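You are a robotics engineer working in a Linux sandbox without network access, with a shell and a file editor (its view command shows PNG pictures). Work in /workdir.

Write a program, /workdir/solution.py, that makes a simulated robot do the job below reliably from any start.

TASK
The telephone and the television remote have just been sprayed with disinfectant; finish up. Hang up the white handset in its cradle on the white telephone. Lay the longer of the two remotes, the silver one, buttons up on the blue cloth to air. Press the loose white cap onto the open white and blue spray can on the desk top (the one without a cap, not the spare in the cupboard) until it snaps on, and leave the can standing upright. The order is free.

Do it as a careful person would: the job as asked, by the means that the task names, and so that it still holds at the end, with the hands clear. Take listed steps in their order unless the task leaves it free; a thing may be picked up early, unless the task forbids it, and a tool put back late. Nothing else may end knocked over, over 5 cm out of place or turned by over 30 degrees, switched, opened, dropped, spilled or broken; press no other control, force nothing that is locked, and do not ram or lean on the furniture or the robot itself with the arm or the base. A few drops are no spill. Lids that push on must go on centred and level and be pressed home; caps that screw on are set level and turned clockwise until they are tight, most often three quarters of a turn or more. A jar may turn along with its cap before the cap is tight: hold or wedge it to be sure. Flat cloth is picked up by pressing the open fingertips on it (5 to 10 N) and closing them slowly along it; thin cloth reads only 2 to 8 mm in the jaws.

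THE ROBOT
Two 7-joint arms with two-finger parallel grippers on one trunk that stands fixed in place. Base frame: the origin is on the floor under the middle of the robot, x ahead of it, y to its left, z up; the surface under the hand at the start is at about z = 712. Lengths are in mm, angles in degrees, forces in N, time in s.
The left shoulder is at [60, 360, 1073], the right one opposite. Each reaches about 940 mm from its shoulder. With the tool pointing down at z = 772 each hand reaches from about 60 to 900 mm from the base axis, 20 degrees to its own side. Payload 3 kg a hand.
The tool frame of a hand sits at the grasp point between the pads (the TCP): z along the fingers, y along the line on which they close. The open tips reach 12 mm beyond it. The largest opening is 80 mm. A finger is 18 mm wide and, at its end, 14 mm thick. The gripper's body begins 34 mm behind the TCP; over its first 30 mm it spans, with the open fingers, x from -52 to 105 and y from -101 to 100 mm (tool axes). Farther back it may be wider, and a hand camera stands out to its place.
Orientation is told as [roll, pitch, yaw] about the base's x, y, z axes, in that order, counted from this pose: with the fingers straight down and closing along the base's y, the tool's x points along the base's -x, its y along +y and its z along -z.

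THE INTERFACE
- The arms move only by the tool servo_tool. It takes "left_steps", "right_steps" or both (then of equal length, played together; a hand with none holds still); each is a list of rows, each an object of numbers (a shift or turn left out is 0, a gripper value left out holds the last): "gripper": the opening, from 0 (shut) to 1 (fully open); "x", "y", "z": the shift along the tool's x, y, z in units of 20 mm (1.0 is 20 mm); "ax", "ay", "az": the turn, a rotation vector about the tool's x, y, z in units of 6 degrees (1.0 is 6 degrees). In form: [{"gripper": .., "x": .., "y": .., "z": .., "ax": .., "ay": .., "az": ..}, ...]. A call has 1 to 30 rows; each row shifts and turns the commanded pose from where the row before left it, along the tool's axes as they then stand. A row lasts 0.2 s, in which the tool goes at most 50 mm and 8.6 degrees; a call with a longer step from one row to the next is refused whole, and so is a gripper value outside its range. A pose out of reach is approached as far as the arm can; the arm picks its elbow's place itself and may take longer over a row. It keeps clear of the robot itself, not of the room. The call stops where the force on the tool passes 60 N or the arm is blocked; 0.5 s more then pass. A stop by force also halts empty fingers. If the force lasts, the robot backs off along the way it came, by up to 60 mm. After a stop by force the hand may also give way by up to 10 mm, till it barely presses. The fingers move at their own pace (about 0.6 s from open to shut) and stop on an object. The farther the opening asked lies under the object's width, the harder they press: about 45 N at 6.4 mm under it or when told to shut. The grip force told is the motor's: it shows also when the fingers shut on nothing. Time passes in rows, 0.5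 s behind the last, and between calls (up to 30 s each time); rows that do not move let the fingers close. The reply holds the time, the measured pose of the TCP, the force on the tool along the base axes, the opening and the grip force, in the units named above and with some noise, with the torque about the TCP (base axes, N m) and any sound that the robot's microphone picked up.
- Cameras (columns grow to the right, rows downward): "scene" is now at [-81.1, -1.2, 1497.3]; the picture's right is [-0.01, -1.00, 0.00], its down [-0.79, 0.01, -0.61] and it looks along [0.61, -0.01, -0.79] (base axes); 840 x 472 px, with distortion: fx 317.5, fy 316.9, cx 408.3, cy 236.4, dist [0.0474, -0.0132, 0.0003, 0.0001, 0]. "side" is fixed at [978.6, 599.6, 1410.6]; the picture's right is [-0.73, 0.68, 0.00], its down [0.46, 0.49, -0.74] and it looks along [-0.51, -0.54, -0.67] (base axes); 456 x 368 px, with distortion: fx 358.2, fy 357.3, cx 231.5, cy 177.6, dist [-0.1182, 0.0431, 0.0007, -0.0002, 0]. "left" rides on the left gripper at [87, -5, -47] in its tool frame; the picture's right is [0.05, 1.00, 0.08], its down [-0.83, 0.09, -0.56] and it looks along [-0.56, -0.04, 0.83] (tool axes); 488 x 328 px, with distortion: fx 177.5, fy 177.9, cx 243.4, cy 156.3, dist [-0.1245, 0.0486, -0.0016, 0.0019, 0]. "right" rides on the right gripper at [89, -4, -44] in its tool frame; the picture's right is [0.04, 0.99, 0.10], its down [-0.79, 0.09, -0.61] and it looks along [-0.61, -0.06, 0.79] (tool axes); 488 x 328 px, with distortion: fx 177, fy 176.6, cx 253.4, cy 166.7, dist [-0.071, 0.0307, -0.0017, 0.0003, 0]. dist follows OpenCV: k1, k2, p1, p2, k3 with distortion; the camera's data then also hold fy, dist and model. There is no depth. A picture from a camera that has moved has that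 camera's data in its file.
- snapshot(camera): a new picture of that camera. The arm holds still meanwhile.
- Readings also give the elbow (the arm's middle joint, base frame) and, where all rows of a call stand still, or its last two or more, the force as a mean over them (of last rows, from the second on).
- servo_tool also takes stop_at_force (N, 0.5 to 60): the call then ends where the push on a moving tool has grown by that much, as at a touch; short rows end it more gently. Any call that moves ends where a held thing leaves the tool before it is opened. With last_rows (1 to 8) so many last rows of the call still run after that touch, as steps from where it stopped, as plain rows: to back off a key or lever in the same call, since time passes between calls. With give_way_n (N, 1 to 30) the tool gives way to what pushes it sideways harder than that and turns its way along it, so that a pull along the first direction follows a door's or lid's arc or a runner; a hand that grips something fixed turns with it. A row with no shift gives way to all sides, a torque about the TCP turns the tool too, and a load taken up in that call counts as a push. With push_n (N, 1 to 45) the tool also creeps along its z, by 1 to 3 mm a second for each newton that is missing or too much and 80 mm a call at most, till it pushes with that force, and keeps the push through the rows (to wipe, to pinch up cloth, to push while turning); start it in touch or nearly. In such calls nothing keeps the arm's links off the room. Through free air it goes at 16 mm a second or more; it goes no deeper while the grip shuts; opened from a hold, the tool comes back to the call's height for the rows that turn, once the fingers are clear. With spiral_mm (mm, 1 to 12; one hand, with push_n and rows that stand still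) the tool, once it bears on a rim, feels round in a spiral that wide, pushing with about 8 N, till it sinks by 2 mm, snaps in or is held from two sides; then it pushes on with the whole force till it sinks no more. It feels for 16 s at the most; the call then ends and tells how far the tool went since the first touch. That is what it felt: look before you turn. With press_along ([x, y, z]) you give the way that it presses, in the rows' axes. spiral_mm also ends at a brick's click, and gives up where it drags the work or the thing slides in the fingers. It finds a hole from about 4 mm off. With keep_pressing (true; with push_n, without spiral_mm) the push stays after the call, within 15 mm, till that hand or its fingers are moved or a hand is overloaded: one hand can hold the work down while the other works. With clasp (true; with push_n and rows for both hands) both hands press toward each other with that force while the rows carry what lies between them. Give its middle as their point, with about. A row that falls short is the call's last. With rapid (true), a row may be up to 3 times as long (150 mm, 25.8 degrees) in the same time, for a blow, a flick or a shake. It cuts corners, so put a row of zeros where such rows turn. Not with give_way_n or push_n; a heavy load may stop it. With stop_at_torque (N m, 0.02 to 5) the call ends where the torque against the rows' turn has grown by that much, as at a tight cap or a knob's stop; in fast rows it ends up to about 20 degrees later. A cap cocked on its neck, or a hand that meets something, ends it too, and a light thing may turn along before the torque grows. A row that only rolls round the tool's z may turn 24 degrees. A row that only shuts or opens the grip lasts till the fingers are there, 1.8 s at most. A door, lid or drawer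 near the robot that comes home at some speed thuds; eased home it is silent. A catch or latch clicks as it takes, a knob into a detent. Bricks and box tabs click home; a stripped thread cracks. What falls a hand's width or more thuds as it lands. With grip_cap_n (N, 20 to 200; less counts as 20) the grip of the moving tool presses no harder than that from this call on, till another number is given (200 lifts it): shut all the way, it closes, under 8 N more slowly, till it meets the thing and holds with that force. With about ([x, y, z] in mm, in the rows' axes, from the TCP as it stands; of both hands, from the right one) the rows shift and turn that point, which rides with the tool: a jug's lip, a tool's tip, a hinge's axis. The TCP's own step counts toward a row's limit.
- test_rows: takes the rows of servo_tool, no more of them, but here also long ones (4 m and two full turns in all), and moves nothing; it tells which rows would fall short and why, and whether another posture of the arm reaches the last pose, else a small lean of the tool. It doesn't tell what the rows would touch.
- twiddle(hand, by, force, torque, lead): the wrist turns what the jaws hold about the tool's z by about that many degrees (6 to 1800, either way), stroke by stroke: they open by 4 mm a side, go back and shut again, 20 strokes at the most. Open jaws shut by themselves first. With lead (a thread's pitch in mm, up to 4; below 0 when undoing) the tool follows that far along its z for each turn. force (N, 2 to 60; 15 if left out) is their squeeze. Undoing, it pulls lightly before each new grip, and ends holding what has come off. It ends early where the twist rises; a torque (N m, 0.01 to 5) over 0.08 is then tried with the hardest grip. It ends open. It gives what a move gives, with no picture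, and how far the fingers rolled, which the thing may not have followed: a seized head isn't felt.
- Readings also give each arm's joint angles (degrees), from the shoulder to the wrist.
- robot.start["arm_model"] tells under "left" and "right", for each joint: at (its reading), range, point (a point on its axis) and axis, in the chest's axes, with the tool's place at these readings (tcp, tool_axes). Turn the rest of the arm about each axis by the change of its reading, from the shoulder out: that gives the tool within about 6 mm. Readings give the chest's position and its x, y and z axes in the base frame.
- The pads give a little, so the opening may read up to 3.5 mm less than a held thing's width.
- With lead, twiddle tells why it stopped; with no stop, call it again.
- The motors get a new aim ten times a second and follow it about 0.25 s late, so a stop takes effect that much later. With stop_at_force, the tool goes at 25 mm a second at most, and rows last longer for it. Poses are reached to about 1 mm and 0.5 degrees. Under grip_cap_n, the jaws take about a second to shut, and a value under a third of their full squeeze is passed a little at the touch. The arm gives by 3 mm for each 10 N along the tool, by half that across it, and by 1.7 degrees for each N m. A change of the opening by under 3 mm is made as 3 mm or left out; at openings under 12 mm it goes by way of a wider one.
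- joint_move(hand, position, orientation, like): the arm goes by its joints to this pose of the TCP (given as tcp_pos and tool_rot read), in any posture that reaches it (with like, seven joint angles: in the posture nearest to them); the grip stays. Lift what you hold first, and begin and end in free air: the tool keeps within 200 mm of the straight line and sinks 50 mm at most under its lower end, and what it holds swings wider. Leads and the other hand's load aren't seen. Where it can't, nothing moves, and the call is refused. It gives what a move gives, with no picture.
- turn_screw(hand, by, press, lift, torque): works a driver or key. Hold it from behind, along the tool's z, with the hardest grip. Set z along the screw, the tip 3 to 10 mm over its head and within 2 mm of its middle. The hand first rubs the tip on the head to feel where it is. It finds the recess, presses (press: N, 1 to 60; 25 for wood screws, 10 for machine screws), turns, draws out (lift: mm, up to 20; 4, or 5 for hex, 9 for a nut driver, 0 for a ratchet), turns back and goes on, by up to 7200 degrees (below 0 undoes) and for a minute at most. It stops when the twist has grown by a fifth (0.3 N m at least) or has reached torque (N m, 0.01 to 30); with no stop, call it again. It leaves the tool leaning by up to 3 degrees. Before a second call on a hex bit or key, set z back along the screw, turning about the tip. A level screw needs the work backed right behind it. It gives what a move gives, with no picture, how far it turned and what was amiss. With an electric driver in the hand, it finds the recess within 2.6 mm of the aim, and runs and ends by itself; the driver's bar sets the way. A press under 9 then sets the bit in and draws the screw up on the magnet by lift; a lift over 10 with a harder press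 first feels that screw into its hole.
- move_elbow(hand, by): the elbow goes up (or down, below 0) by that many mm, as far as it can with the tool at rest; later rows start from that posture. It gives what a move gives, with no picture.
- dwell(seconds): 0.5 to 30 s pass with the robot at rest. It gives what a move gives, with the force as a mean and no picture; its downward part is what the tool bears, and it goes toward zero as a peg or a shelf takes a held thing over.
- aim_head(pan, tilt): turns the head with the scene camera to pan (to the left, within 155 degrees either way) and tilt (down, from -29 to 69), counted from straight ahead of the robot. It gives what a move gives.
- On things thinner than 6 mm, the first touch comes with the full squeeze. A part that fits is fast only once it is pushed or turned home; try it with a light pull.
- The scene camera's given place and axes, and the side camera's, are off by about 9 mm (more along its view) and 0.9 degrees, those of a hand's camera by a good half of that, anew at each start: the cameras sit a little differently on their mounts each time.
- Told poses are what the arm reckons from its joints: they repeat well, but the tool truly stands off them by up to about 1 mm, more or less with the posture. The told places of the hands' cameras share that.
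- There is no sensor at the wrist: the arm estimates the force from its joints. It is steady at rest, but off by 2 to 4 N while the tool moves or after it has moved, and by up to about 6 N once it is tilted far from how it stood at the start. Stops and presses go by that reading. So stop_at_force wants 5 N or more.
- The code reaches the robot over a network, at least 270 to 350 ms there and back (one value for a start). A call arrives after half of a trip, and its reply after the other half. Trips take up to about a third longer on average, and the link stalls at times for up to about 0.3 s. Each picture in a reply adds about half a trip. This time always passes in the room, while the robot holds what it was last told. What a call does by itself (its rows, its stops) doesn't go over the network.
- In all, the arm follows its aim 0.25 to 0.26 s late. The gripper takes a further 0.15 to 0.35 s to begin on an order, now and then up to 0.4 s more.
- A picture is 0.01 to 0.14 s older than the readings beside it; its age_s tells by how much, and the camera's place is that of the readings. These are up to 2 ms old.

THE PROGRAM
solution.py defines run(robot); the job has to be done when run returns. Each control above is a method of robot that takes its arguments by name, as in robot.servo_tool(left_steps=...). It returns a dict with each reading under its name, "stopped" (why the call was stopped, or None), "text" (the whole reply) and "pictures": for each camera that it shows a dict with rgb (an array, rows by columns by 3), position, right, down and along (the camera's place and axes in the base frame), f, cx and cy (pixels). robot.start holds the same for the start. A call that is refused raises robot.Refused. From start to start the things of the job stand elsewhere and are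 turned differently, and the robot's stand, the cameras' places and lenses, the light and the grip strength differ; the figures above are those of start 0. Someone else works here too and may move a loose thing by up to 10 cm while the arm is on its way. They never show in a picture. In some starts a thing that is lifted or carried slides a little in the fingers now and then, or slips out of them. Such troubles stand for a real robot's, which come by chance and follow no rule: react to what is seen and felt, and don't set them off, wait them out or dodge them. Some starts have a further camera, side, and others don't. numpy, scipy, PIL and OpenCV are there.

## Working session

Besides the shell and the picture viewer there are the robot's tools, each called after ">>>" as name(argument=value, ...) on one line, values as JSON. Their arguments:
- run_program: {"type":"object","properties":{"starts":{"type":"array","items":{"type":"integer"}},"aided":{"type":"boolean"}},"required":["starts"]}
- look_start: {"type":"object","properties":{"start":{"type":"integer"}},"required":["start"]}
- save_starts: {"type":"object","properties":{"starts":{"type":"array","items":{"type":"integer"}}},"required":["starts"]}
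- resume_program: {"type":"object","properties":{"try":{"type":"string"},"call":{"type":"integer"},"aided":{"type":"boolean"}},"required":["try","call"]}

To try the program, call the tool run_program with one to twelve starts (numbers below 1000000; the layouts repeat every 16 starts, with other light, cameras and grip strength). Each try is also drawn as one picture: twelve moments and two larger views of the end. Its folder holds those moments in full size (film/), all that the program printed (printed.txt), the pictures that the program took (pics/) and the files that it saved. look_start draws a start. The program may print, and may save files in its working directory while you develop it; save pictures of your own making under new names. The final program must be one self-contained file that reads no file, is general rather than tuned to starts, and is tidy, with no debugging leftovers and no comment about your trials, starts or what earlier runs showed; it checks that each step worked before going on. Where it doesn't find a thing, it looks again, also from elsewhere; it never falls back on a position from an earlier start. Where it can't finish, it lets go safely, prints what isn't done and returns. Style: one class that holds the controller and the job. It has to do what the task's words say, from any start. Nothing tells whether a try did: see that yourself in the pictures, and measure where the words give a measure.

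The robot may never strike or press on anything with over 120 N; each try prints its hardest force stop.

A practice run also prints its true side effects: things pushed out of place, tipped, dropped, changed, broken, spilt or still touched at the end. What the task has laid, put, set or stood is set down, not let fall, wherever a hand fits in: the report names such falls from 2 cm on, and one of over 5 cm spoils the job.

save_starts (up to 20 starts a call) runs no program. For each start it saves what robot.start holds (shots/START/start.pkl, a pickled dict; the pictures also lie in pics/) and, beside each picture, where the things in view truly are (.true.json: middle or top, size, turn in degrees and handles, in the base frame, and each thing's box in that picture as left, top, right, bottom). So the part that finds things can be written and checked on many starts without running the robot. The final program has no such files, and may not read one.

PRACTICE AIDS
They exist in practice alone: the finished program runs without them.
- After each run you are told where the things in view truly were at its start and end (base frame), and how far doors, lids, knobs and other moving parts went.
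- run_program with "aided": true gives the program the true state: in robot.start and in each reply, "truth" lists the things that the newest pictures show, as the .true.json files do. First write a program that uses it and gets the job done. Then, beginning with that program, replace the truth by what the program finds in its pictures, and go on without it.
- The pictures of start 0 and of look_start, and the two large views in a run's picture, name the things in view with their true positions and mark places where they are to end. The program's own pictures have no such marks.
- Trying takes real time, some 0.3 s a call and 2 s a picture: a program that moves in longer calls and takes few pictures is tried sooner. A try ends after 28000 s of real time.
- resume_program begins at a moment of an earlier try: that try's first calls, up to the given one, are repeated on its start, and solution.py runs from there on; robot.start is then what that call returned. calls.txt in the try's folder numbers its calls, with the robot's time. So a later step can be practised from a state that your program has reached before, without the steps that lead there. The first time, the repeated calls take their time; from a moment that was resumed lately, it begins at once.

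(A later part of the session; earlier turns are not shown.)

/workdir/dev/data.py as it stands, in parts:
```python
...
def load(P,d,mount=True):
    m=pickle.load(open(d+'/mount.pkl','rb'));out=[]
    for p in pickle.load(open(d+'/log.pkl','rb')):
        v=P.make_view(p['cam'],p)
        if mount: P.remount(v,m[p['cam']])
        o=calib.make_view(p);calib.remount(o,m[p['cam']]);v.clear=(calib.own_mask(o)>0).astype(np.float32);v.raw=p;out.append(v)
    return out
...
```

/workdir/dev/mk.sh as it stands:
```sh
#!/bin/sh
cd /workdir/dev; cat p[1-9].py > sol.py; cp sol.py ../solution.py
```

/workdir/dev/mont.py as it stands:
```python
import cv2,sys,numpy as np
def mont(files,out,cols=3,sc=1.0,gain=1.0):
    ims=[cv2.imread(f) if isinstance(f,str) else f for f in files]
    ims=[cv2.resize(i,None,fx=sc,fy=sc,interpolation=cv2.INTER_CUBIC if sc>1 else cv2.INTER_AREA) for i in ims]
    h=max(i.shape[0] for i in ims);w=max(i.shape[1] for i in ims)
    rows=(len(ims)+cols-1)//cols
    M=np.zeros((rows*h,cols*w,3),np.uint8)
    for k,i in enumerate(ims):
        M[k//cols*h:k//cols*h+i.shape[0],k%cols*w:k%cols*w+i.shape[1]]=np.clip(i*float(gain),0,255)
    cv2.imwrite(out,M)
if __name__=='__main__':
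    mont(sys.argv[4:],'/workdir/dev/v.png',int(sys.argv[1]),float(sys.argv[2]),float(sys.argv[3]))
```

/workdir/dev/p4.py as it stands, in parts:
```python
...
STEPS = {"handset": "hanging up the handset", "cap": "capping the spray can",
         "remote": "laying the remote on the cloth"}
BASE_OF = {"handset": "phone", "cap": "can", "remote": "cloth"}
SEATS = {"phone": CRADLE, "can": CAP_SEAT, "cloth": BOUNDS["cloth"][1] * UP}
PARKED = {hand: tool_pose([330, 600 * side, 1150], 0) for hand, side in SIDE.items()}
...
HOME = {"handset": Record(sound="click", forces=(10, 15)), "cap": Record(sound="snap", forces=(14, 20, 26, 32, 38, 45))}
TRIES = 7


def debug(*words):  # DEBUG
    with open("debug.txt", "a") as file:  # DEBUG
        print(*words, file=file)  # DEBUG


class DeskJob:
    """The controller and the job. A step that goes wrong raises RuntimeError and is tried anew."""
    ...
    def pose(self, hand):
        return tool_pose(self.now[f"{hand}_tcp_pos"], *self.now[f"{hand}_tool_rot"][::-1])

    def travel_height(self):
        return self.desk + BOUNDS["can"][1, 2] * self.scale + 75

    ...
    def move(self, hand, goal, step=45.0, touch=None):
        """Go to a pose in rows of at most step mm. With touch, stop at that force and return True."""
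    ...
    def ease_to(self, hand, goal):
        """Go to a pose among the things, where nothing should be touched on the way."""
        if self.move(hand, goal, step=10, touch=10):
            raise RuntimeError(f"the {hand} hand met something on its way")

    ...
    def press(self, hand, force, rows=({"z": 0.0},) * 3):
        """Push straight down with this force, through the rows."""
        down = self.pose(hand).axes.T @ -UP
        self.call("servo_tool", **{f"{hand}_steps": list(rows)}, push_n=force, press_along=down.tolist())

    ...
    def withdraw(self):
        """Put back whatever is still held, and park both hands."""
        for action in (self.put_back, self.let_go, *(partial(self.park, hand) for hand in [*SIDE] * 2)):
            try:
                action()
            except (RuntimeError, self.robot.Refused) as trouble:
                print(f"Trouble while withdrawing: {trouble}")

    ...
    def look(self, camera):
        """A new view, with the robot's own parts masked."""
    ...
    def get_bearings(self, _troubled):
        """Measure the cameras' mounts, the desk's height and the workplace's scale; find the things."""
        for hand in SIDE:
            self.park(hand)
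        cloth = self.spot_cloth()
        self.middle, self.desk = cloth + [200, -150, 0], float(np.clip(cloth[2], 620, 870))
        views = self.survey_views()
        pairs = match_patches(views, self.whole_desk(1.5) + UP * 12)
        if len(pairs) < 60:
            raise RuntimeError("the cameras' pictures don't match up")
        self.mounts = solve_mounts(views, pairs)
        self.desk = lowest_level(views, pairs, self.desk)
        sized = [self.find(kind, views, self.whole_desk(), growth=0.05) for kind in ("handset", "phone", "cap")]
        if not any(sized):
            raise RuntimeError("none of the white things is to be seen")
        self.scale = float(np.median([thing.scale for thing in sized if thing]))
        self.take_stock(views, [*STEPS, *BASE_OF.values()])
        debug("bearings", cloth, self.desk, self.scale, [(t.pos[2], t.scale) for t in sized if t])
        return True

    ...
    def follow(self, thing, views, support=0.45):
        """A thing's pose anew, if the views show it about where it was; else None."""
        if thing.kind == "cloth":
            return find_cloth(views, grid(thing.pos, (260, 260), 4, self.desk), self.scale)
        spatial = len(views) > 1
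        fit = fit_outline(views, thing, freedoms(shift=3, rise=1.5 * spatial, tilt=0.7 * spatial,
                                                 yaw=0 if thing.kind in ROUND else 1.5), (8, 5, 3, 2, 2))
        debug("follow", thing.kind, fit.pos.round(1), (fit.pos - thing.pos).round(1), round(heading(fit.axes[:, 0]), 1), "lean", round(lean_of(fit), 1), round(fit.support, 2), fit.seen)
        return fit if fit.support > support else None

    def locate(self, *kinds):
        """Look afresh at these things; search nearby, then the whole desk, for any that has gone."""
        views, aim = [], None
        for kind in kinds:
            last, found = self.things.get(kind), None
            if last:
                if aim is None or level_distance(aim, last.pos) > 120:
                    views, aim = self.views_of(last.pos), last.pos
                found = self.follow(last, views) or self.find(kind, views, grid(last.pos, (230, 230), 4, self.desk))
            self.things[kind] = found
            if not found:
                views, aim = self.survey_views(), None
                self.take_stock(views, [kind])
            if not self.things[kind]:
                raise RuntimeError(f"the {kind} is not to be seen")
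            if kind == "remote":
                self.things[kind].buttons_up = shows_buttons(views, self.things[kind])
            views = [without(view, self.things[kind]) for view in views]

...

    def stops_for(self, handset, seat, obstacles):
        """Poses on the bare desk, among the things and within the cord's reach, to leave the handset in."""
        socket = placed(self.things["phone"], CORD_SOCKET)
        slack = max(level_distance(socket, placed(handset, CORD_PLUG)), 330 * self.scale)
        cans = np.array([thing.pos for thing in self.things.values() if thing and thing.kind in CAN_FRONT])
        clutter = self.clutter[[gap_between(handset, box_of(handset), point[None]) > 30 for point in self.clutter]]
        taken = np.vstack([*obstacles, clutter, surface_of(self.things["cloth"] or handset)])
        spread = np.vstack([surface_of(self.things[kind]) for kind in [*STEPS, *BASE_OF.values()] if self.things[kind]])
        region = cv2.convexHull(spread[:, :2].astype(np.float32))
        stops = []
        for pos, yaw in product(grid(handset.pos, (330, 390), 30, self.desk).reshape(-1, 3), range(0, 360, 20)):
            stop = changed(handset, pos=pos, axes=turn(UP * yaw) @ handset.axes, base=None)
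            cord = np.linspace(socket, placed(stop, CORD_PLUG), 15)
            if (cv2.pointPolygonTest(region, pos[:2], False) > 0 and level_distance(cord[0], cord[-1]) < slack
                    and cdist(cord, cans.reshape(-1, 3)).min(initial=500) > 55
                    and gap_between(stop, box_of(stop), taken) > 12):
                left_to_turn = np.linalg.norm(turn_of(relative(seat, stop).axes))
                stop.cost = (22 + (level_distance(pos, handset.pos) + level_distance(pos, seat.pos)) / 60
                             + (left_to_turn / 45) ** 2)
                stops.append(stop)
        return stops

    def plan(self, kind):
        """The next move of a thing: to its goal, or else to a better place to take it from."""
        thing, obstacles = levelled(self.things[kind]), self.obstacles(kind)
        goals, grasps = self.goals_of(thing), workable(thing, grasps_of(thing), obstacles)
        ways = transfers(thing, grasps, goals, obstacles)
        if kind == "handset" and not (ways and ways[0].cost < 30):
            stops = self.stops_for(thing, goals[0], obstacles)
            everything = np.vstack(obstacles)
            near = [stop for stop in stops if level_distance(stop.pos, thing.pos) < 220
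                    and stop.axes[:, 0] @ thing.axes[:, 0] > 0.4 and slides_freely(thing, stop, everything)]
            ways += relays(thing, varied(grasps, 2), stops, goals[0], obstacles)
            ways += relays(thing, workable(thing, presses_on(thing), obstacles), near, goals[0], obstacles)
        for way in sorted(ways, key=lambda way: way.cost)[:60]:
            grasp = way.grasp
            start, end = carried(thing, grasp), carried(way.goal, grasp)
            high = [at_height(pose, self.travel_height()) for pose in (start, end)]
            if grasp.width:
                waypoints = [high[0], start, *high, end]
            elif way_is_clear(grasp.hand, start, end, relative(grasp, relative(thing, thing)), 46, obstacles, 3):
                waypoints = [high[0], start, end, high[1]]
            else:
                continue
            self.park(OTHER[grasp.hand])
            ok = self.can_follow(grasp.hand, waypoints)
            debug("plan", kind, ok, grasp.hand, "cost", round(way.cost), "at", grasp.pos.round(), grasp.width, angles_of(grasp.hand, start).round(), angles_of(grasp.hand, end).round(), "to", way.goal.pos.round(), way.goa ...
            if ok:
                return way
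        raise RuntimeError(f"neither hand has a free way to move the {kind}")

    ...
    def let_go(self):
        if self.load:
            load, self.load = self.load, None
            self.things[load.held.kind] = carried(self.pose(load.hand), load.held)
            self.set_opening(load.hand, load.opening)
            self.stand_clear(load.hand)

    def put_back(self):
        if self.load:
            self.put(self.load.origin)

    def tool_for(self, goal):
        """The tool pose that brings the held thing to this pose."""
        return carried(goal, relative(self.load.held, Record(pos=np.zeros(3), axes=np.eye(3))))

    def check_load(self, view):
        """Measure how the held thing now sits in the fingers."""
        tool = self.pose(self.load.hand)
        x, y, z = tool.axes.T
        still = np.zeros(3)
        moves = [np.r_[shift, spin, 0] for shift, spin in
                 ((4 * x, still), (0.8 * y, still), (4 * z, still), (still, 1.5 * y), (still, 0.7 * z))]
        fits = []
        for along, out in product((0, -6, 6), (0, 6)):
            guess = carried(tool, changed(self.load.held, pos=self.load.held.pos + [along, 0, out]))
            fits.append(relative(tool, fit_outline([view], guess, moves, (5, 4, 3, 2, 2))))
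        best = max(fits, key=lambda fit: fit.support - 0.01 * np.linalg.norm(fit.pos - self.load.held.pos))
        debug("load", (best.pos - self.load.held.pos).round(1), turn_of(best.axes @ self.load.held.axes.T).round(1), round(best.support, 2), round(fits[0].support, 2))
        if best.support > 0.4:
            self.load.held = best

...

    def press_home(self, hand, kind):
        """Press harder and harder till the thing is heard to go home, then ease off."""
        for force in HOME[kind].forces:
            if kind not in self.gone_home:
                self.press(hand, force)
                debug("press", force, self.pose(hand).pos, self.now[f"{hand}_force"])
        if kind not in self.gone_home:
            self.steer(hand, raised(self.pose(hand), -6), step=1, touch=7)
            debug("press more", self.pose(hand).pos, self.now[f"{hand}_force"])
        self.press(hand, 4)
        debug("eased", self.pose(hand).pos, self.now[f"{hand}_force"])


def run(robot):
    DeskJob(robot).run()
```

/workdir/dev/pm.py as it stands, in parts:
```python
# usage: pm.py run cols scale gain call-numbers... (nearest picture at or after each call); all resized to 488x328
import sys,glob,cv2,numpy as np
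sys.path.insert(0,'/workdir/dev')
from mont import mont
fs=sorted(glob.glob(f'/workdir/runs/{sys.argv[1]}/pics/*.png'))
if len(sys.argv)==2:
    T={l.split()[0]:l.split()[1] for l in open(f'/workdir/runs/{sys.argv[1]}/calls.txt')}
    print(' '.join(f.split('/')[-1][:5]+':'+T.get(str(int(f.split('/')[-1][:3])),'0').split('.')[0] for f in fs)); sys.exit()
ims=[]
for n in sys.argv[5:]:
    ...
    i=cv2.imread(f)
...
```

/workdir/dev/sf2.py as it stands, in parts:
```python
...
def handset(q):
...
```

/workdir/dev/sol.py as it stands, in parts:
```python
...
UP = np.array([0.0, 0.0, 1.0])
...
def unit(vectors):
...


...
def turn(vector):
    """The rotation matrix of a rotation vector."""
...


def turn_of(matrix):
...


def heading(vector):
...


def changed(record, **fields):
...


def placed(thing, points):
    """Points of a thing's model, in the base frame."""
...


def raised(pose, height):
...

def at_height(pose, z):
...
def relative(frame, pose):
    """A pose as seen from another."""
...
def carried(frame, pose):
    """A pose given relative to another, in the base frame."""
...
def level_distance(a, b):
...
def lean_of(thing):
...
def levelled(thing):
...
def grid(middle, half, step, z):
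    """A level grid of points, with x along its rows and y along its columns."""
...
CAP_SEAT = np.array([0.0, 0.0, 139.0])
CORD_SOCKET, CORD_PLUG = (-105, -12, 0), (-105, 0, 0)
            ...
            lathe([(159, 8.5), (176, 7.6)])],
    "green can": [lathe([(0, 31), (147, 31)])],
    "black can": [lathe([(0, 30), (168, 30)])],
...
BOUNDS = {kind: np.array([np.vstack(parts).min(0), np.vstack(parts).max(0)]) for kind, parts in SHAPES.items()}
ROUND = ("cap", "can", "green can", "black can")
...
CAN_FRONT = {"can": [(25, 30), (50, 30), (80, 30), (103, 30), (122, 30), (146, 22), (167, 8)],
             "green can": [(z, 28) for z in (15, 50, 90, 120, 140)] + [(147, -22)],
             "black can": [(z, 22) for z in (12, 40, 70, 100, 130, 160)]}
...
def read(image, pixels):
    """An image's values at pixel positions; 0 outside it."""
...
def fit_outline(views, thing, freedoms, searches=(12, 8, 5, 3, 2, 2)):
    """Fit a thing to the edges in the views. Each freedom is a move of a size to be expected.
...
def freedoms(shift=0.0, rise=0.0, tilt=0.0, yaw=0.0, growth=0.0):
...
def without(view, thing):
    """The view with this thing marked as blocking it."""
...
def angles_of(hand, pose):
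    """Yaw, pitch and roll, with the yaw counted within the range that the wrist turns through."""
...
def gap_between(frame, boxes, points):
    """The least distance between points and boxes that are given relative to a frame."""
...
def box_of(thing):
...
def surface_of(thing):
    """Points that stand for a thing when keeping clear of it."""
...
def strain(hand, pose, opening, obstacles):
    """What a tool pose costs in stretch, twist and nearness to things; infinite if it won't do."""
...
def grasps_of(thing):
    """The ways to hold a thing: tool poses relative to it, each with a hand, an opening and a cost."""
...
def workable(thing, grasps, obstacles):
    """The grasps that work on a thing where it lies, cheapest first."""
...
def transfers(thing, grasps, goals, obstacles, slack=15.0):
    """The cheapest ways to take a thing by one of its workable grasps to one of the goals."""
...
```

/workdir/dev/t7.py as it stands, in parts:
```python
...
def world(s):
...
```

```bash
cd /workdir && python dev/pm.py 013_start6 3 0.8 1.5 128 135 149; cat > dev/t10.py <<'E'
import sys; sys.path.insert(0,'/workdir/dev')
from sol import *
from t7 import world
np.set_printoptions(suppress=True,precision=0)
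for s in range(16):
    W=world(s); cap=W.get('cap')
    if not cap: print(s,'no cap'); continue
    obs=[surface_of(t) for k,t in W.items() if k not in('cap','cloth','handset')]
    can=levelled(W['can']); seat=changed(cap,pos=placed(can,CAP_SEAT),cost=0.0)
    goals=[changed(seat,axes=turn(UP*y)) for y in range(0,360,20)]
    g=workable(cap,grasps_of(cap),obs); w=transfers(cap,g,goals,obs)
    print(s,'cap',cap.pos,'green',W['green can'].pos[:2]-cap.pos[:2],'can',can.pos[:2],len(g),[(x.grasp.hand,round(x.cost),angles_of(x.grasp.hand,carried(cap,x.grasp)),angles_of(x.grasp.hand,carried(x.goal,x.grasp))) for x in w[:1]])
E
python dev/t10.py; grep "^find" runs/013_start4/debug.txt | head -9 | cut -c1-150
```

```text
0 no cap
1 cap [335.  91. 688.] green [124.  -6.] can [586. -31.] 169 [('right', 10, array([14.,  0.,  0.]), array([40.,  0.,  0.]))]
2 cap [ 331. -208.  775.] green [117. -23.] can [ 722. -347.] 116 [('right', 10, array([-19.,   0.,   0.]), array([-40.,   0.,   0.]))]
3 cap [335.  26. 713.] green [118.  -4.] can [ 582. -136.] 143 [('left', 10, array([1., 0., 0.]), array([0., 0., 0.]))]
4 cap [ 453. -143.  792.] green [126.  -4.] can [ 667. -313.] 135 [('right', 10, array([-1.,  0.,  0.]), array([20.,  0.,  0.]))]
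5 cap [322.  -8. 699.] green [91. -2.] can [660. -11.] 60 [('left', 14, array([ -2., -15.,   0.]), array([ 20., -15.,   0.]))]
6 cap [527. -34. 781.] green [126. -17.] can [898. -63.] 136 [('right', 27, array([201.,  45.,   0.]), array([200.,  45.,   0.]))]
7 no cap
8 cap [513. -30. 802.] green [138. -17.] can [ 725. -180.] 170 [('right', 10, array([-21.,   0.,   0.]), array([-40.,   0.,   0.]))]
9 cap [491. -58. 770.] green [113. -25.] can [ 920. -298.] 111 [('right', 19, array([117.,  35.,   0.]), array([160.,  35.,  -0.]))]
10 no cap
11 cap [392. -68. 718.] green [122. -21.] can [ 787. -194.] 158 [('right', 10, array([-26.,   0.,   0.]), array([-20.,   0.,   0.]))]
12 cap [564.  46. 776.] green [105. -21.] can [ 892. -122.] 71 [('right', 21, array([217.,  35.,   0.]), array([180.,  35.,   0.]))]
13 no cap
14 cap [555.  50. 796.] green [109. -19.] can [900.   7.] 84 [('left', 38, array([-186.,   45.,    0.]), array([-200.,   45.,    0.]))]
15 cap [348. -36. 689.] green [109. -24.] can [691. -72.] 125 [('left', 12, array([ -2., -15.,   0.]), array([  0., -15.,   0.]))]
find handset [([878.0, -160.4, 791.7], 0.96, 0.8)]
find phone [([801.2, 158.1, 792.9], 0.92, 0.61)]
find cap [([452.6, -144.1, 792.9], 0.93, 0.63), ([915.8, -224.9, 792.7], 0.49, 0.48)]
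find handset [([878.0, -160.4, 791.7], 0.96, 0.84)]
find cap [([452.6, -144.1, 793.1], 0.92, 0.65)]
find remote [([478.5, -510.2, 793.3], 0.84, 0.77)]
find phone [([801.2, 158.1, 792.7], 0.91, 0.78)]
find can [([665.9, -313.0, 793.2], 0.63, 0.31), ([578.6, -147.1, 793.3], 0.5, 0.14)]
find handset [([698.5, -74.3, 792.4], 0.93, 0.91)]
```

View /workdir/dev/v.png

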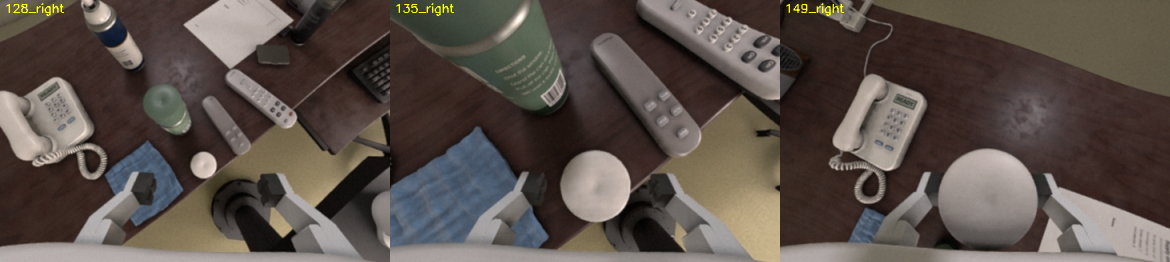

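```bash
cd /workdir && python - <<'E'
p='dev/p4.py'; s=open(p).read()
s=s.replace('''"cloth": BOUNDS["cloth"][1] * UP}''','''"cloth": 4.5 * UP}''')
s=s.replace('''TRIES = 7
''','''RUN_UPS = {"phone": [(-150, 60, 0), (-150, 0, 0), (-80, 0, 0)], None: [(-70, 0, 0), (-35, 0, 0)]}
TRIES = 7
''')
old=s[s.index('    def check_load('):s.index('    def press_home(')]
new='''    def check_load(self):
        """Measure how the held thing now sits in the fingers; returns the view, with it masked."""
        view, tool, held = self.look(self.load.hand), self.pose(self.load.hand), self.load.held
        x, y, z = tool.axes.T
        still = np.zeros(3)
        moves = [np.r_[shift, spin, 0] for shift, spin in
                 ((4 * x, still), (0.8 * y, still), (4 * z, still), (still, 3 * y), (still, 0.7 * z))]
        fits = []
        for pitch, along, out in product((0, -7, 7, -14, 14, -22, 22), (0, -7, 7), (0, 6)):
            guess = carried(tool, carried(Record(pos=np.array([along, 0, out]), axes=turn([0, pitch, 0])), held))
            fit = relative(tool, fit_outline([view], guess, moves, (5, 4, 3, 2, 2)))
            slid = relative(held, fit)
            fits.append(changed(fit, merit=fit.support - 0.005 * np.linalg.norm([*slid.pos, *turn_of(slid.axes)])))
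            if fit.support > 0.93:
                break
        best = max(fits, key=lambda fit: fit.merit)
        debug("load", self.now["t"], (best.pos - held.pos).round(1), turn_of(best.axes @ held.axes.T).round(1), round(best.support, 2), round(fits[0].support, 2))
        if best.support > 0.4:
            self.load.held = best
        return without(view, carried(tool, self.load.held))

    def check_base(self, goal, view):
        """Make sure that the phone or can is still under the held thing; returns the goal anew."""
        hand, before = self.load.hand, self.things[goal.base]
        base = self.follow(before, [view], 0.35)
        if not base:
            over = self.pose(hand)
            self.move(hand, changed(over, pos=over.pos - 130 * unit(over.axes[:, 0] * [1, 1, 0]) + 20 * UP), step=25)
            base = self.follow(before, [self.check_load()], 0.35)
            self.move(hand, over, step=25)
        if not base:
            raise RuntimeError(f"the {goal.base} is no longer where it was")
        self.things[goal.base] = base
        return carried(levelled(base), relative(levelled(before), goal))

    def carry_over(self, goal, clearance, cord_pull):
        """Lift the held thing as little as will clear everything, and carry it over its goal.

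        The handset comes in low from behind, so that its cord trails it instead of lying under it.
        """
        hand, held = self.load.hand, self.load.held
        start, end = self.pose(hand), self.tool_for(raised(goal, clearance))
        is_clear = partial(way_is_clear, hand, held=held, opening=self.load.opening,
                           obstacles=self.obstacles(held.kind), margin=22)
        z = max(start.pos[2] + 45, end.pos[2], self.desk + (150 if held.kind == "handset" else 0))
        while z < self.travel_height() and not is_clear(at_height(start, z), at_height(end, z)):
            z += 15
        self.move(hand, raised(start, 30), step=8)
        self.move(hand, at_height(start, z), step=20)
        self.move(hand, at_height(end, z), step=25)
        debug("carry", self.now["t"], round(z - self.desk), self.now[f"{hand}_force"])
        for offset in RUN_UPS[goal.base] if held.kind == "handset" else ():
            behind = changed(goal, pos=placed(goal, offset))
            low = self.tool_for(raised(behind, clearance))
            high = at_height(low, z)
            if goal.base:
                span = level_distance(placed(behind, CORD_PLUG), placed(self.things["phone"], CORD_SOCKET))
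                high = at_height(low, max(z, self.desk + np.sqrt(max((cord_pull * self.scale) ** 2 - span ** 2, 0))))
            if is_clear(self.pose(hand), high) and is_clear(high, low) and is_clear(low, end):
                self.move(hand, high, step=25)
                debug("run-up", offset, round(high.pos[2] - self.desk), self.now[f"{hand}_force"])
                self.check_load()
                self.move(hand, self.tool_for(raised(behind, clearance + 30)), step=20)
                self.ease_to(hand, self.tool_for(raised(behind, clearance)))
                break
        self.check_load()
        self.ease_to(hand, self.tool_for(raised(goal, clearance)))

    def set_down(self, goal, cord_pull):
        """Carry the held thing to a goal and lower it by touch; tells whether it got all the way down."""
        hand, kind = self.load.hand, self.load.held.kind
        rim = self.scale * (BOUNDS["can"][1, 2] - CAP_SEAT[2] if goal.base == "can" else 8)
        self.carry_over(goal, rim + 35, cord_pull)
        view = self.check_load()
        if goal.base in ("phone", "can"):
            goal = self.check_base(goal, view)
        self.gone_home.discard(kind)
        if self.move(hand, self.tool_for(raised(goal, rim + 12)), step=5, touch=8):
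            debug("met early", self.now["t"], (carried(self.pose(hand), self.load.held).pos - goal.pos).round(1))
            return False
        self.check_load()
        self.ease_to(hand, self.tool_for(raised(goal, rim + 12)))
        touched = self.move(hand, self.tool_for(raised(goal, -8)), step=2.5, touch=5)
        debug("touch", self.now["t"], kind, touched, (carried(self.pose(hand), self.load.held).pos - goal.pos).round(1), self.now[f"{hand}_force"])
        if not touched or self.height_over(goal) > 12:
            return False
        self.press(hand, 7)
        debug("put", self.now["t"], kind, (carried(self.pose(hand), self.load.held).pos - goal.pos).round(1), self.now[f"{hand}_force"])
        return self.height_over(goal) < 4

    def height_over(self, goal):
        return carried(self.pose(self.load.hand), self.load.held).pos[2] - goal.pos[2]

    def spots_near(self, goal):
        """Poses on the desk beside a goal to which the held thing can be brought as well."""
        hand, obstacles = self.load.hand, self.obstacles(goal.kind)
        taken = self.taken_ground(self.load.origin)
        spots = [changed(goal, pos=placed(goal, (x, y, 0))) for x, y in product((45, 0, -45), (0, 45, -45)) if x or y]
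        return [spot for spot in spots if gap_between(spot, box_of(spot), taken) > 10
                and strain(hand, self.tool_for(spot), self.load.opening, obstacles) < np.inf]

    def put(self, goal):
        """Set the held thing down at a goal, press it home and let go. On the desk, a spot nearby will do."""
        hand, kind = self.load.hand, self.load.held.kind
        spots = [goal] * 3 if goal.base else [goal, *self.spots_near(goal)[:4]]
        if not any(self.set_down(spot, 270 + 35 * number) for number, spot in enumerate(spots)):
            raise RuntimeError(f"the {kind} does not come down on the {goal.base or 'desk'}")
        if kind in HOME and goal.base:
            self.press_home(hand, kind)
        self.let_go()

'''
s=s.replace(old,new)
s=s.replace('''        for action in (self.put_back, self.let_go, *''','''        for action in (self.put_back, self.leave_here, *''')
s=s.replace('''            self.put(self.load.origin)
''','''            self.put(self.load.origin)

    def leave_here(self):
        """Lower whatever is held till it rests on something, and let go."""
        if self.load:
            try:
                self.move(self.load.hand, at_height(self.pose(self.load.hand), self.desk), step=5, touch=6)
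            finally:
                self.let_go()
''')
old=s[s.index('    def stops_for('):s.index('    def plan(')]
new='''    def taken_ground(self, thing):
        """Points of everything on the desk but this thing."""
        clutter = self.clutter[[gap_between(thing, box_of(thing), point[None]) > 30 for point in self.clutter]]
        return np.vstack([*self.obstacles(thing.kind), clutter, surface_of(self.things["cloth"] or thing)])

    def stops_for(self, handset, seat):
        """Poses on the bare desk, among the things and within the cord's reach, to leave the handset in."""
        socket, plug = placed(self.things["phone"], CORD_SOCKET), placed(handset, CORD_PLUG)
        slack = max(level_distance(socket, plug), 330 * self.scale)
        cord_now = np.linspace(socket, plug, 15)
        cans = np.array([thing.pos for thing in self.things.values() if thing and thing.kind in CAN_FRONT])
        leeway = min(cdist(cord_now, cans.reshape(-1, 3)).min(initial=500) - 5, 55)
        taken = self.taken_ground(handset)
        spread = np.vstack([surface_of(self.things[kind]) for kind in [*STEPS, *BASE_OF.values()] if self.things[kind]])
        region = cv2.convexHull(spread[:, :2].astype(np.float32))
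        stops = []
        for pos, yaw in product(grid(handset.pos, (330, 390), 30, self.desk).reshape(-1, 3), range(0, 360, 20)):
            stop = changed(handset, pos=pos, axes=turn(UP * yaw) @ handset.axes, base=None)
            cord = np.linspace(socket, placed(stop, CORD_PLUG), 15)
            swept = np.linspace(cord_now, cord, 6).reshape(-1, 3)
            if (cv2.pointPolygonTest(region, pos[:2], False) > 0 and level_distance(cord[0], cord[-1]) < slack
                    and cdist(swept, cans.reshape(-1, 3)).min(initial=500) > leeway
                    and gap_between(stop, box_of(stop), taken) > 12):
                left_to_turn = np.linalg.norm(turn_of(relative(seat, stop).axes))
                cups = placed(stop, [(-67, 0, 0), (67, 0, 0)])
                on_cord = max(50 - cdist(cups, np.vstack([cord_now[:11], cord[:12]])).min(), 0)
                stop.cost = (22 + (level_distance(pos, handset.pos) + level_distance(pos, seat.pos)) / 60
                             + (left_to_turn / 45) ** 2 + (on_cord / 10) ** 2)
                stops.append(stop)
        return stops

'''
s=s.replace(old,new).replace("self.stops_for(thing, goals[0], obstacles)","self.stops_for(thing, goals[0])")
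old=s[s.index('        spatial = len(views) > 1\n'):s.index('    def locate(')]
new='''        spatial, yaw = len(views) > 1, 0 if thing.kind in ROUND else 1.5
        fit = fit_outline(views, thing, freedoms(3, 1.5 * spatial, 0.7 * spatial, yaw), (8, 5, 3, 2, 2))
        if spatial and fit.support < 0.7:
            loose = fit_outline(views, fit, freedoms(6, 6, 6, 2 * yaw), (12, 8, 8, 5, 5, 3, 2, 2))
            fit = loose if loose.support > fit.support + 0.1 else fit
        debug("follow", self.now["t"], thing.kind, fit.pos.round(1), (fit.pos - thing.pos).round(1), round(heading(fit.axes[:, 0]), 1), "lean", round(lean_of(fit), 1), round(fit.support, 2), fit.seen)
        return fit if fit.support > support and fit.seen > 20 else None

'''
s=s.replace(old,new)
s=s.replace('''        debug("bearings", cloth, self.desk, self.scale, [(t.pos[2], t.scale) for t in sized if t])''','''        debug("bearings", round(self.desk, 1), round(self.scale, 3), {k: t.pos.round().tolist() for k, t in self.things.items() if t and "can" in k})''')
s=s.replace('''def run(robot):
    DeskJob(robot).run()''','''class Recorder:  # DEBUG
    def __init__(self, robot):  # DEBUG
        self.robot, self.start, self.Refused = robot, robot.start, robot.Refused  # DEBUG
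        self.note("start", {}, robot.start)  # DEBUG
    def note(self, name, arguments, reply):  # DEBUG
        import pickle  # DEBUG
        pictures = {c: {k: v for k, v in p.items() if k != "rgb"} for c, p in (reply.get("pictures") or {}).items()}  # DEBUG
        with open("replies.pkl", "ab") as file:  # DEBUG
            pickle.dump((name, arguments, {**reply, "pictures": pictures}), file)  # DEBUG
        return reply  # DEBUG
    def __getattr__(self, name):  # DEBUG
        return lambda **arguments: self.note(name, arguments, getattr(self.robot, name)(**arguments))  # DEBUG
def run(robot):
    robot = Recorder(robot)  # DEBUG
    DeskJob(robot).run()''')
open(p,'w').write(s)
E
sh dev/mk.sh; python -c "import solution"; df -h /workdir | tail -1; du -sh runs
cat > dev/replay.py <<'E'
# replay(run): fake robot that plays back the recorded replies
import pickle,glob,cv2,sys,os
def records(run):
    out=[]
    with open(f'/workdir/runs/{run}/replies.pkl','rb') as f:
        while True:
            try: out.append(pickle.load(f))
            except EOFError: return out
def with_rgb(run,n,reply):
    for c,p in reply['pictures'].items():
        f=f'/workdir/runs/{run}/pics/{n:03d}_{c}.png'
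        if os.path.exists(f): p['rgb']=cv2.imread(f)[...,::-1].copy()
    return reply
class Done(BaseException): pass
class Fake:
    class Refused(Exception): pass
    def __init__(s,run):
        s.run=run; s.R=records(run); s.n=0; s.start=s.R[0][2]
        s.files=sorted((f for f in glob.glob(f'/workdir/runs/{run}/pics/*.png') if not os.path.basename(f).startswith('000')),key=lambda f:int(os.path.basename(f).split('_')[0]))
        s.snaps=[i for i,r in enumerate(s.R) if r[0]=='snapshot']
    def reply(s,n):
        name,a,r=s.R[n]
        if name=='snapshot':
            r['file']=s.files[s.snaps.index(n)]; r['pictures'][a['camera']]['rgb']=cv2.imread(r['file'])[...,::-1].copy()
        return r
    def __getattr__(s,name):
        def f(**a):
            s.n+=1
            if s.n>=len(s.R) or s.R[s.n][0]!=name: raise Done(f'diverged at {s.n} {name}')
            return s.reply(s.n)
        return f
E
```

```text
/dev/vda        252G  2.2G   79G   3% /
679M	runs
```

>>> run_program(starts=[2,3,4,5,6], aided=true)

```text
start 2: the program ran to its end; ended at 519 s after 253 calls; force stops 0; side effects: none; picture: runs/014_start2/film.png
truly, at the start (base frame, mm): telephone handset middle [930.0, 152.0, 801.0], turned -15.0 degrees; telephone cradle top [692.0, 112.0, 811.0], turned -89.0 degrees; television remote middle [369.0, -447.0, 788.0], turned -159.0 degrees; blue screen cloth middle [385.0, -58.0, 779.0], its own corners [[465.0, 26.0, 780.0], [306.0, 22.0, 779.0], [309.0, -136.0, 779.0], [467.0, -133.0, 779.0]], 100% lying open; disinfectant spray can middle [722.0, -347.0, 863.0], turned -108.0 degrees; stereo tuning knob middle [504.0, 572.0, 880.0], turned to 0.0 degrees (shut 0.0, open 270.0); stereo power button middle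 [488.0, 512.0, 869.0], slid to -0.0 (shut 0.0, open 2.0); stereo source button middle [521.0, 513.0, 869.0], slid to -0.0 (shut 0.0, open 2.0); disinfectant spray button middle [722.0, -347.0, 960.0], slid to -0.0 (shut 0.0, open 3.0); stereo disc lid middle [625.0, 527.0, 870.0], turned to -0.0 degrees (shut 0.0, open 100.0); music disc middle [624.0, 536.0, 860.0], turned -149.0 degrees; green fogger cap middle [448.0, -231.0, 913.0], turned -139.0 degrees; stereo middle [626.0, 543.0, 940.0], turned 1.0 degrees; black cleaner cap middle [453.0, -691.0, 948.0], turned 176.0 degrees; stereo play button middle [728.0, 516.0, 869.0], slid to -0.0 (shut 0.0, open 2.0); stereo back button middle [729.0, 487.0, 869.0], slid to -0.0 (shut 0.0, open 2.0)
truly, at the end (base frame, mm): telephone handset middle [691.0, 114.0, 834.0], turned -88.0 degrees; telephone cradle top [692.0, 112.0, 811.0], turned -89.0 degrees; television remote middle [383.0, -59.0, 793.0], turned 165.0 degrees; blue screen cloth middle [383.0, -57.0, 780.0], its own corners [[456.0, 31.0, 779.0], [303.0, 21.0, 779.0], [309.0, -136.0, 779.0], [468.0, -129.0, 779.0]], 100% lying open; disinfectant spray can middle [722.0, -347.0, 863.0], turned -108.0 degrees; black cleaner cap middle [453.0, -691.0, 948.0], turned 176.0 degrees; stereo tuning knob middle [504.0, 572.0, 880.0], turned to 0.0 degrees (shut 0.0, open 270.0); stereo power button middle [488.0, 512.0, 869.0], slid to -0.0 (shut 0.0, open 2.0); black screen cleaner can middle [453.0, -691.0, 855.0], turned 176.0 degrees; stereo source button middle [521.0, 513.0, 869.0], slid to -0.0 (shut 0.0, open 2.0); card case lid middle [455.0, -574.0, 787.0], turned to -0.0 degrees (shut 0.0, open 115.0); metal card case middle [456.0, -575.0, 781.0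], turned -127.0 degrees; black memory stick middle [494.0, -674.0, 781.0], turned -177.0 degrees; stereo disc lid middle [625.0, 527.0, 870.0], turned to -0.0 degrees (shut 0.0, open 100.0); music disc middle [624.0, 536.0, 860.0], turned -149.0 degrees; stereo middle [626.0, 543.0, 940.0], turned 1.0 degrees
truly, parts that move: stereo tuning knob turns from 0 (shut) to 270 (open) degrees: 0 at the start, 0 to 0 on the way, 0 at the end; stereo power button slides from 0 (shut) to 2 (open) mm: -0 at the start, -0 to -0 on the way, -0 at the end; stereo source button slides from 0 (shut) to 2 (open) mm: -0 at the start, -0 to -0 on the way, -0 at the end; disinfectant spray button slides from 0 (shut) to 3 (open) mm: -0 at the start, -0 to -0 on the way, -0 at the end; stereo disc lid turns from 0 (shut) to 100 (open) degrees: -0 at the start, -0 to -0 on the way, -0 at the end; stereo play button slides from 0 (shut) to 2 (open) mm: -0 at the start, -0 to -0 on the way, -0 at the end; stereo back button slides from 0 (shut) to 2 (open) mm: -0 at the start, -0 to -0 on the way, -0 at the end; television remote last channel button slides from 0 (shut) to 1 (open) mm: -0 at the start, -0 to -0 on the way, -0 at the end
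All done.

start 3: the program ran to its end; ended at 1348 s after 762 calls; force stops 0; side effects: none; picture: runs/014_start3/film.png
truly, at the start (base frame, mm): telephone handset middle [767.0, -162.0, 734.0], turned -104.0 degrees; telephone cradle top [668.0, 325.0, 745.0], turned -89.0 degrees; television remote middle [371.0, -177.0, 724.0], turned -162.0 degrees; blue screen cloth middle [384.0, 165.0, 716.0], its own corners [[458.0, 243.0, 716.0], [310.0, 239.0, 716.0], [314.0, 93.0, 716.0], [460.0, 96.0, 715.0]], 100% lying open; disinfectant spray can middle [582.0, -136.0, 794.0], turned -20.0 degrees; disinfectant spray button middle [582.0, -136.0, 884.0], slid to -0.0 (shut 0.0, open 2.0); black cleaner cap middle [450.0, -421.0, 872.0], turned 176.0 degrees; green fogger cap middle [453.0, 22.0, 840.0], turned -128.0 degrees; television remote last channel button middle [425.0, -159.0, 736.0], slid to -0.0 (shut 0.0, open 1.0); television remote number zero button middle [405.0, -166.0, 736.0], slid to -0.0 (shut 0.0, open 1.0); television remote number seven button middle [392.0, -184.0, 736.0], slid to -0.0 (shut 0.0, open 1.0); television remote number eight button middle [388.0, -171.0, 736.0], slid to -0.0 (shut 0.0, open 1.0); television remote number nine button middle [384.0, -159.0, 736.0], slid to -0.0 (shut 0.0, open 1.0); order sheet middle [601.0, -319.0, 713.0], its own corners [[699.0, -180.0, 713.0], [492.0, -189.0, 713.0], [503.0, -457.0, 713.0], [711.0, -448.0, 713.0]], 100% lying open; television remote number four button middle [375.0, -190.0, 736.0], slid to -0.0 (shut 0.0, open 1.0); card case lid middle [452.0, -313.0, 722.0], turned to -0.0 degrees (shut 0.0, open 115.0)
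truly, at the end (base frame, mm): telephone handset middle [666.0, 326.0, 767.0], turned -90.0 degrees; telephone cradle top [668.0, 325.0, 745.0], turned -89.0 degrees; television remote middle [384.0, 164.0, 729.0], turned -133.0 degrees; blue screen cloth middle [384.0, 165.0, 716.0], its own corners [[458.0, 243.0, 716.0], [310.0, 239.0, 716.0], [314.0, 93.0, 715.0], [460.0, 97.0, 715.0]], 100% lying open; disinfectant spray can middle [580.0, -137.0, 794.0], turned -20.0 degrees; black cleaner cap middle [450.0, -421.0, 872.0], turned 176.0 degrees; stereo power button middle [477.0, 694.0, 799.0], slid to -0.0 (shut 0.0, open 2.0); stereo source button middle [508.0, 695.0, 799.0], slid to -0.0 (shut 0.0, open 2.0); stereo tuning knob middle [491.0, 749.0, 809.0], turned to 0.0 degrees (shut 0.0, open 270.0); black screen cleaner can middle [450.0, -421.0, 786.0], turned 176.0 degrees; second binder clip lever middle [492.0, -632.0, 735.0], turned to -0.0 degrees (shut 0.0, open 38.0)
truly, parts that move: disinfectant spray button slides from 0 (shut) to 2 (open) mm: -0 at the start, -0 to -0 on the way, -0 at the end; television remote last channel button slides from 0 (shut) to 1 (open) mm: -0 at the start, -0 to -0 on the way, -0 at the end; television remote number zero button slides from 0 (shut) to 1 (open) mm: -0 at the start, -0 to -0 on the way, -0 at the end; television remote number seven button slides from 0 (shut) to 1 (open) mm: -0 at the start, -0 to -0 on the way, -0 at the end; television remote number eight button slides from 0 (shut) to 1 (open) mm: -0 at the start, -0 to -0 on the way, -0 at the end; television remote number nine button slides from 0 (shut) to 1 (open) mm: -0 at the start, -0 to -0 on the way, -0 at the end; television remote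 number four button slides from 0 (shut) to 1 (open) mm: -0 at the start, -0 to -0 on the way, -0 at the end; card case lid turns from 0 (shut) to 115 (open) degrees: -0 at the start, -0 to -0 on the way, -0 at the end
Trouble: the handset does not come down on the desk
Trouble: the handset does not come down on the desk
Trouble: the can is no longer where it was
Trouble while withdrawing: the cap does not come down on the desk
All done.

start 4: the program ran to its end; ended at 724 s after 357 calls; force stops 0; side effects: none; picture: runs/014_start4/film.png
truly, at the start (base frame, mm): telephone handset middle [877.0, -158.0, 815.0], turned -151.0 degrees; telephone cradle top [798.0, 206.0, 828.0], turned -85.0 degrees; television remote middle [479.0, -511.0, 804.0], turned 87.0 degrees; blue screen cloth middle [500.0, 15.0, 796.0], its own corners [[576.0, 104.0, 796.0], [416.0, 90.0, 795.0], [429.0, -69.0, 795.0], [588.0, -55.0, 795.0]], 100% lying open; disinfectant spray can middle [667.0, -313.0, 880.0], turned -82.0 degrees; disinfectant spray button middle [667.0, -313.0, 978.0], slid to -0.0 (shut 0.0, open 3.0); green fogger cap middle [579.0, -147.0, 931.0], turned -170.0 degrees; black cleaner cap middle [612.0, -616.0, 965.0], turned 180.0 degrees; green fogger can middle [579.0, -147.0, 861.0], turned -170.0 degrees; white spray cap middle [453.0, -143.0, 816.0], turned -161.0 degrees; television remote mute button middle [496.0, -422.0, 817.0], slid to -0.0 (shut 0.0, open 1.0); television remote channel up button middle [493.0, -447.0, 817.0], slid to -0.0 (shut 0.0, open 1.0); television remote power button middle [471.0, -420.0, 817.0], slid to -0.0 (shut 0.0, open 1.0); television remote volume up button middle [470.0, -445.0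, 817.0], slid to -0.0 (shut 0.0, open 1.0); television remote channel down button middle [492.0, -466.0, 817.0], slid to -0.0 (shut 0.0, open 1.0); television remote volume down button middle [469.0, -465.0, 817.0], slid to -0.0 (shut 0.0, open 1.0)
truly, at the end (base frame, mm): telephone handset middle [796.0, 207.0, 851.0], turned -85.0 degrees; telephone cradle top [798.0, 206.0, 828.0], turned -85.0 degrees; television remote middle [500.0, 14.0, 810.0], turned 34.0 degrees; blue screen cloth middle [500.0, 15.0, 796.0], its own corners [[576.0, 104.0, 796.0], [415.0, 90.0, 795.0], [429.0, -68.0, 796.0], [588.0, -55.0, 795.0]], 100% lying open; disinfectant spray can middle [667.0, -313.0, 880.0], turned -82.0 degrees; black cleaner cap middle [612.0, -616.0, 965.0], turned 180.0 degrees; stereo power button middle [565.0, 594.0, 886.0], slid to -0.0 (shut 0.0, open 2.0); stereo tuning knob middle [577.0, 655.0, 897.0], turned to 0.0 degrees (shut 0.0, open 270.0); stereo source button middle [599.0, 597.0, 886.0], slid to -0.0 (shut 0.0, open 2.0); black screen cleaner can middle [612.0, -616.0, 872.0], turned 180.0 degrees
truly, parts that move: disinfectant spray button slides from 0 (shut) to 3 (open) mm: -0 at the start, -0 to -0 on the way, -0 at the end; television remote mute button slides from 0 (shut) to 1 (open) mm: -0 at the start, -0 to -0 on the way, -0 at the end; television remote channel up button slides from 0 (shut) to 1 (open) mm: -0 at the start, -0 to -0 on the way, -0 at the end; television remote power button slides from 0 (shut) to 1 (open) mm: -0 at the start, -0 to -0 on the way, -0 at the end; television remote volume up button slides from 0 (shut) to 1 (open) mm: -0 at the start, -0 to -0 on the way, -0 at the end; television remote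 channel down button slides from 0 (shut) to 1 (open) mm: -0 at the start, -0 to -0 on the way, -0 at the end; television remote volume down button slides from 0 (shut) to 1 (open) mm: -0 at the start, -0 to -0 on the way, -0 at the end; stereo power button slides from 0 (shut) to 2 (open) mm: -0 at the start, -0 to -0 on the way, -0 at the end
Trouble: neither hand has a free way to move the cap
Trouble: neither hand has a free way to move the cap
Trouble: neither hand has a free way to move the cap
Trouble: neither hand has a free way to move the cap
Trouble: neither hand has a free way to move the cap
Trouble: neither hand has a free way to move the cap
Trouble: neither hand has a free way to move the cap
Not done: capping the spray can

start 5: the program ran to its end; ended at 606 s after 299 calls; force stops 0; side effects: none; picture: runs/014_start5/film.png
truly, at the start (base frame, mm): telephone handset middle [493.0, 81.0, 720.0], turned 10.0 degrees; telephone cradle top [618.0, 307.0, 731.0], turned -85.0 degrees; television remote middle [348.0, -213.0, 710.0], turned -178.0 degrees; blue screen cloth middle [351.0, 135.0, 703.0], its own corners [[419.0, 215.0, 703.0], [275.0, 203.0, 702.0], [288.0, 60.0, 702.0], [430.0, 73.0, 702.0]], 100% lying open; disinfectant spray can middle [660.0, -11.0, 778.0], turned -111.0 degrees; disinfectant spray button middle [660.0, -11.0, 866.0], slid to -0.0 (shut 0.0, open 2.0); green fogger cap middle [413.0, -10.0, 823.0], turned 179.0 degrees; telephone flash key middle [578.0, 212.0, 732.0], slid to -0.0 (shut 0.0, open 2.0); telephone redial key middle [575.0, 242.0, 732.0], slid to -0.0 (shut 0.0, open 2.0); telephone number zero key middle [603.0, 229.0, 732.0], slid to -0.0 (shut 0.0, open 2.0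); telephone hash key middle [604.0, 210.0, 732.0], slid to -0.0 (shut 0.0, open 2.0); telephone star key middle [601.0, 248.0, 732.0], slid to -0.0 (shut 0.0, open 2.0); telephone number eight key middle [621.0, 230.0, 732.0], slid to -0.0 (shut 0.0, open 2.0); telephone number nine key middle [623.0, 211.0, 732.0], slid to -0.0 (shut 0.0, open 2.0); telephone number seven key middle [620.0, 249.0, 732.0], slid to -0.0 (shut 0.0, open 2.0); green fogger can middle [413.0, -10.0, 761.0], turned 179.0 degrees
truly, at the end (base frame, mm): telephone handset middle [616.0, 306.0, 752.0], turned -85.0 degrees; telephone cradle top [618.0, 307.0, 731.0], turned -85.0 degrees; television remote middle [349.0, 134.0, 715.0], turned 141.0 degrees; blue screen cloth middle [351.0, 136.0, 702.0], its own corners [[416.0, 217.0, 702.0], [274.0, 202.0, 702.0], [288.0, 61.0, 702.0], [430.0, 73.0, 702.0]], 99% lying open; disinfectant spray can middle [661.0, -14.0, 778.0], turned -111.0 degrees; black cleaner cap middle [451.0, -431.0, 854.0], turned 180.0 degrees; stereo power button middle [409.0, 655.0, 783.0], slid to -0.0 (shut 0.0, open 2.0); stereo tuning knob middle [420.0, 709.0, 793.0], turned to 0.0 degrees (shut 0.0, open 270.0); stereo source button middle [439.0, 657.0, 783.0], slid to -0.0 (shut 0.0, open 2.0); stereo disc lid middle [532.0, 676.0, 784.0], turned to -0.0 degrees (shut 0.0, open 100.0); music disc middle [531.0, 684.0, 775.0], turned -145.0 degrees; black screen cleaner can middle [451.0, -431.0, 771.0], turned 180.0 degrees
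truly, parts that move: disinfectant spray button slides from 0 (shut) to 2 (open) mm: -0 at the start, -0 to -0 on the way, -0 at the end; telephone flash key slides from 0 (shut) to 2 (open) mm: -0 at the start, -0 to -0 on the way, -0 at the end; telephone redial key slides from 0 (shut) to 2 (open) mm: -0 at the start, -0 to -0 on the way, -0 at the end; telephone number zero key slides from 0 (shut) to 2 (open) mm: -0 at the start, -0 to -0 on the way, -0 at the end; telephone hash key slides from 0 (shut) to 2 (open) mm: -0 at the start, -0 to -0 on the way, -0 at the end; telephone star key slides from 0 (shut) to 2 (open) mm: -0 at the start, -0 to -0 on the way, -0 at the end; telephone number eight key slides from 0 (shut) to 2 (open) mm: -0 at the start, -0 to -0 on the way, -0 at the end; telephone number nine key slides from 0 (shut) to 2 (open) mm: -0 at the start, -0 to -0 on the way, -0 at the end
Trouble: stopped in row 17 (right hand): the held thing left the tool; the commanded pose is now the measured one
Trouble while withdrawing: the cap slipped out of the fingers
All done.

start 6: the program ran to its end; ended at 953 s after 447 calls; force stops 0; side effects: none; picture: runs/014_start6/film.png
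truly, at the start (base frame, mm): telephone handset middle [815.0, 66.0, 804.0], turned -119.0 degrees; telephone cradle top [906.0, 279.0, 817.0], turned -92.0 degrees; television remote middle [562.0, -265.0, 793.0], turned -170.0 degrees; blue screen cloth middle [588.0, 122.0, 785.0], its own corners [[672.0, 203.0, 783.0], [513.0, 207.0, 784.0], [509.0, 47.0, 784.0], [668.0, 43.0, 784.0]], 99% lying open; disinfectant spray can middle [898.0, -63.0, 869.0], turned 120.0 degrees; green fogger cap middle [653.0, -51.0, 919.0], turned -178.0 degrees; coiled handset cord middle [691.0, 213.0, 794.0]; green fogger can middle [653.0, -51.0, 849.0], turned -178.0 degrees; television remote number nine button middle [579.0, -248.0, 806.0], slid to -0.0 (shut 0.0, open 1.0); television remote number six button middle [560.0, -251.0, 806.0], slid to -0.0 (shut 0.0, open 1.0); stereo remote back button middle [547.0, -151.0, 803.0], slid to -0.0 (shut 0.0, open 1.0); television remote number zero button middle [601.0, -258.0, 806.0], slid to -0.0 (shut 0.0, open 1.0); television remote number eight button middle [582.0, -262.0, 806.0], slid to -0.0 (shut 0.0, open 1.0); television remote last channel button middle [624.0, -254.0, 806.0], slid to -0.0 (shut 0.0, open 1.0); television remote number three button middle [540.0, -255.0, 806.0], slid to -0.0 (shut 0.0, open 1.0); television remote number five button middle [562.0, -265.0, 806.0], slid to -0.0 (shut 0.0, open 1.0)
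truly, at the end (base frame, mm): telephone handset middle [904.0, 280.0, 840.0], turned -92.0 degrees; telephone cradle top [906.0, 279.0, 817.0], turned -92.0 degrees; television remote middle [586.0, 122.0, 798.0], turned 150.0 degrees; blue screen cloth middle [588.0, 122.0, 784.0], its own corners [[668.0, 197.0, 785.0], [513.0, 206.0, 784.0], [509.0, 48.0, 784.0], [668.0, 44.0, 784.0]], 99% lying open; disinfectant spray can middle [898.0, -63.0, 869.0], turned 120.0 degrees; black cleaner cap middle [629.0, -518.0, 954.0], turned 173.0 degrees; black screen cleaner can middle [629.0, -518.0, 861.0], turned 173.0 degrees; keyboard tick key middle [375.0, -683.0, 711.0], slid to -0.0 (shut 0.0, open 4.0); keyboard tab key middle [354.0, -687.0, 710.0], slid to -0.0 (shut 0.0, open 4.0); keyboard caps key middle [334.0, -688.0, 709.0], slid to -0.0 (shut 0.0, open 4.0); keyboard esc key middle [400.0, -685.0, 713.0], slid to -0.0 (shut 0.0, open 4.0)
truly, parts that move: television remote number nine button slides from 0 (shut) to 1 (open) mm: -0 at the start, -0 to -0 on the way, -0 at the end; television remote number six button slides from 0 (shut) to 1 (open) mm: -0 at the start, -0 to -0 on the way, -0 at the end; stereo remote back button slides from 0 (shut) to 1 (open) mm: -0 at the start, -0 to -0 on the way, -0 at the end; television remote number zero button slides from 0 (shut) to 1 (open) mm: -0 at the start, -0 to -0 on the way, -0 at the end; television remote number eight button slides from 0 (shut) to 1 (open) mm: -0 at the start, -0 to -0 on the way, -0 at the end; television remote last channel button slides from 0 (shut) to 1 (open) mm: -0 at the start, -0 to -0 on the way, -0 at the end; television remote number three button slides from 0 (shut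) to 1 (open) mm: -0 at the start, -0 to -0 on the way, -0 at the end; television remote number five button slides from 0 (shut) to 1 (open) mm: -0 at the start, -0 to -0 on the way, -0 at the end
Trouble: stopped in row 6 (left hand): the held thing left the tool; the commanded pose is now the measured one
Trouble while withdrawing: the handset slipped out of the fingers
Trouble: stopped in row 5 (right hand): the held thing left the tool; the commanded pose is now the measured one
Trouble while withdrawing: the cap slipped out of the fingers
Trouble: the cap is not to be seen
Trouble: the cap is not to be seen
Trouble: the cap is not to be seen
Trouble: the cap is not to be seen
Trouble: the cap is not to be seen
Trouble: the cap is not to be seen
Not done: capping the spray can
```

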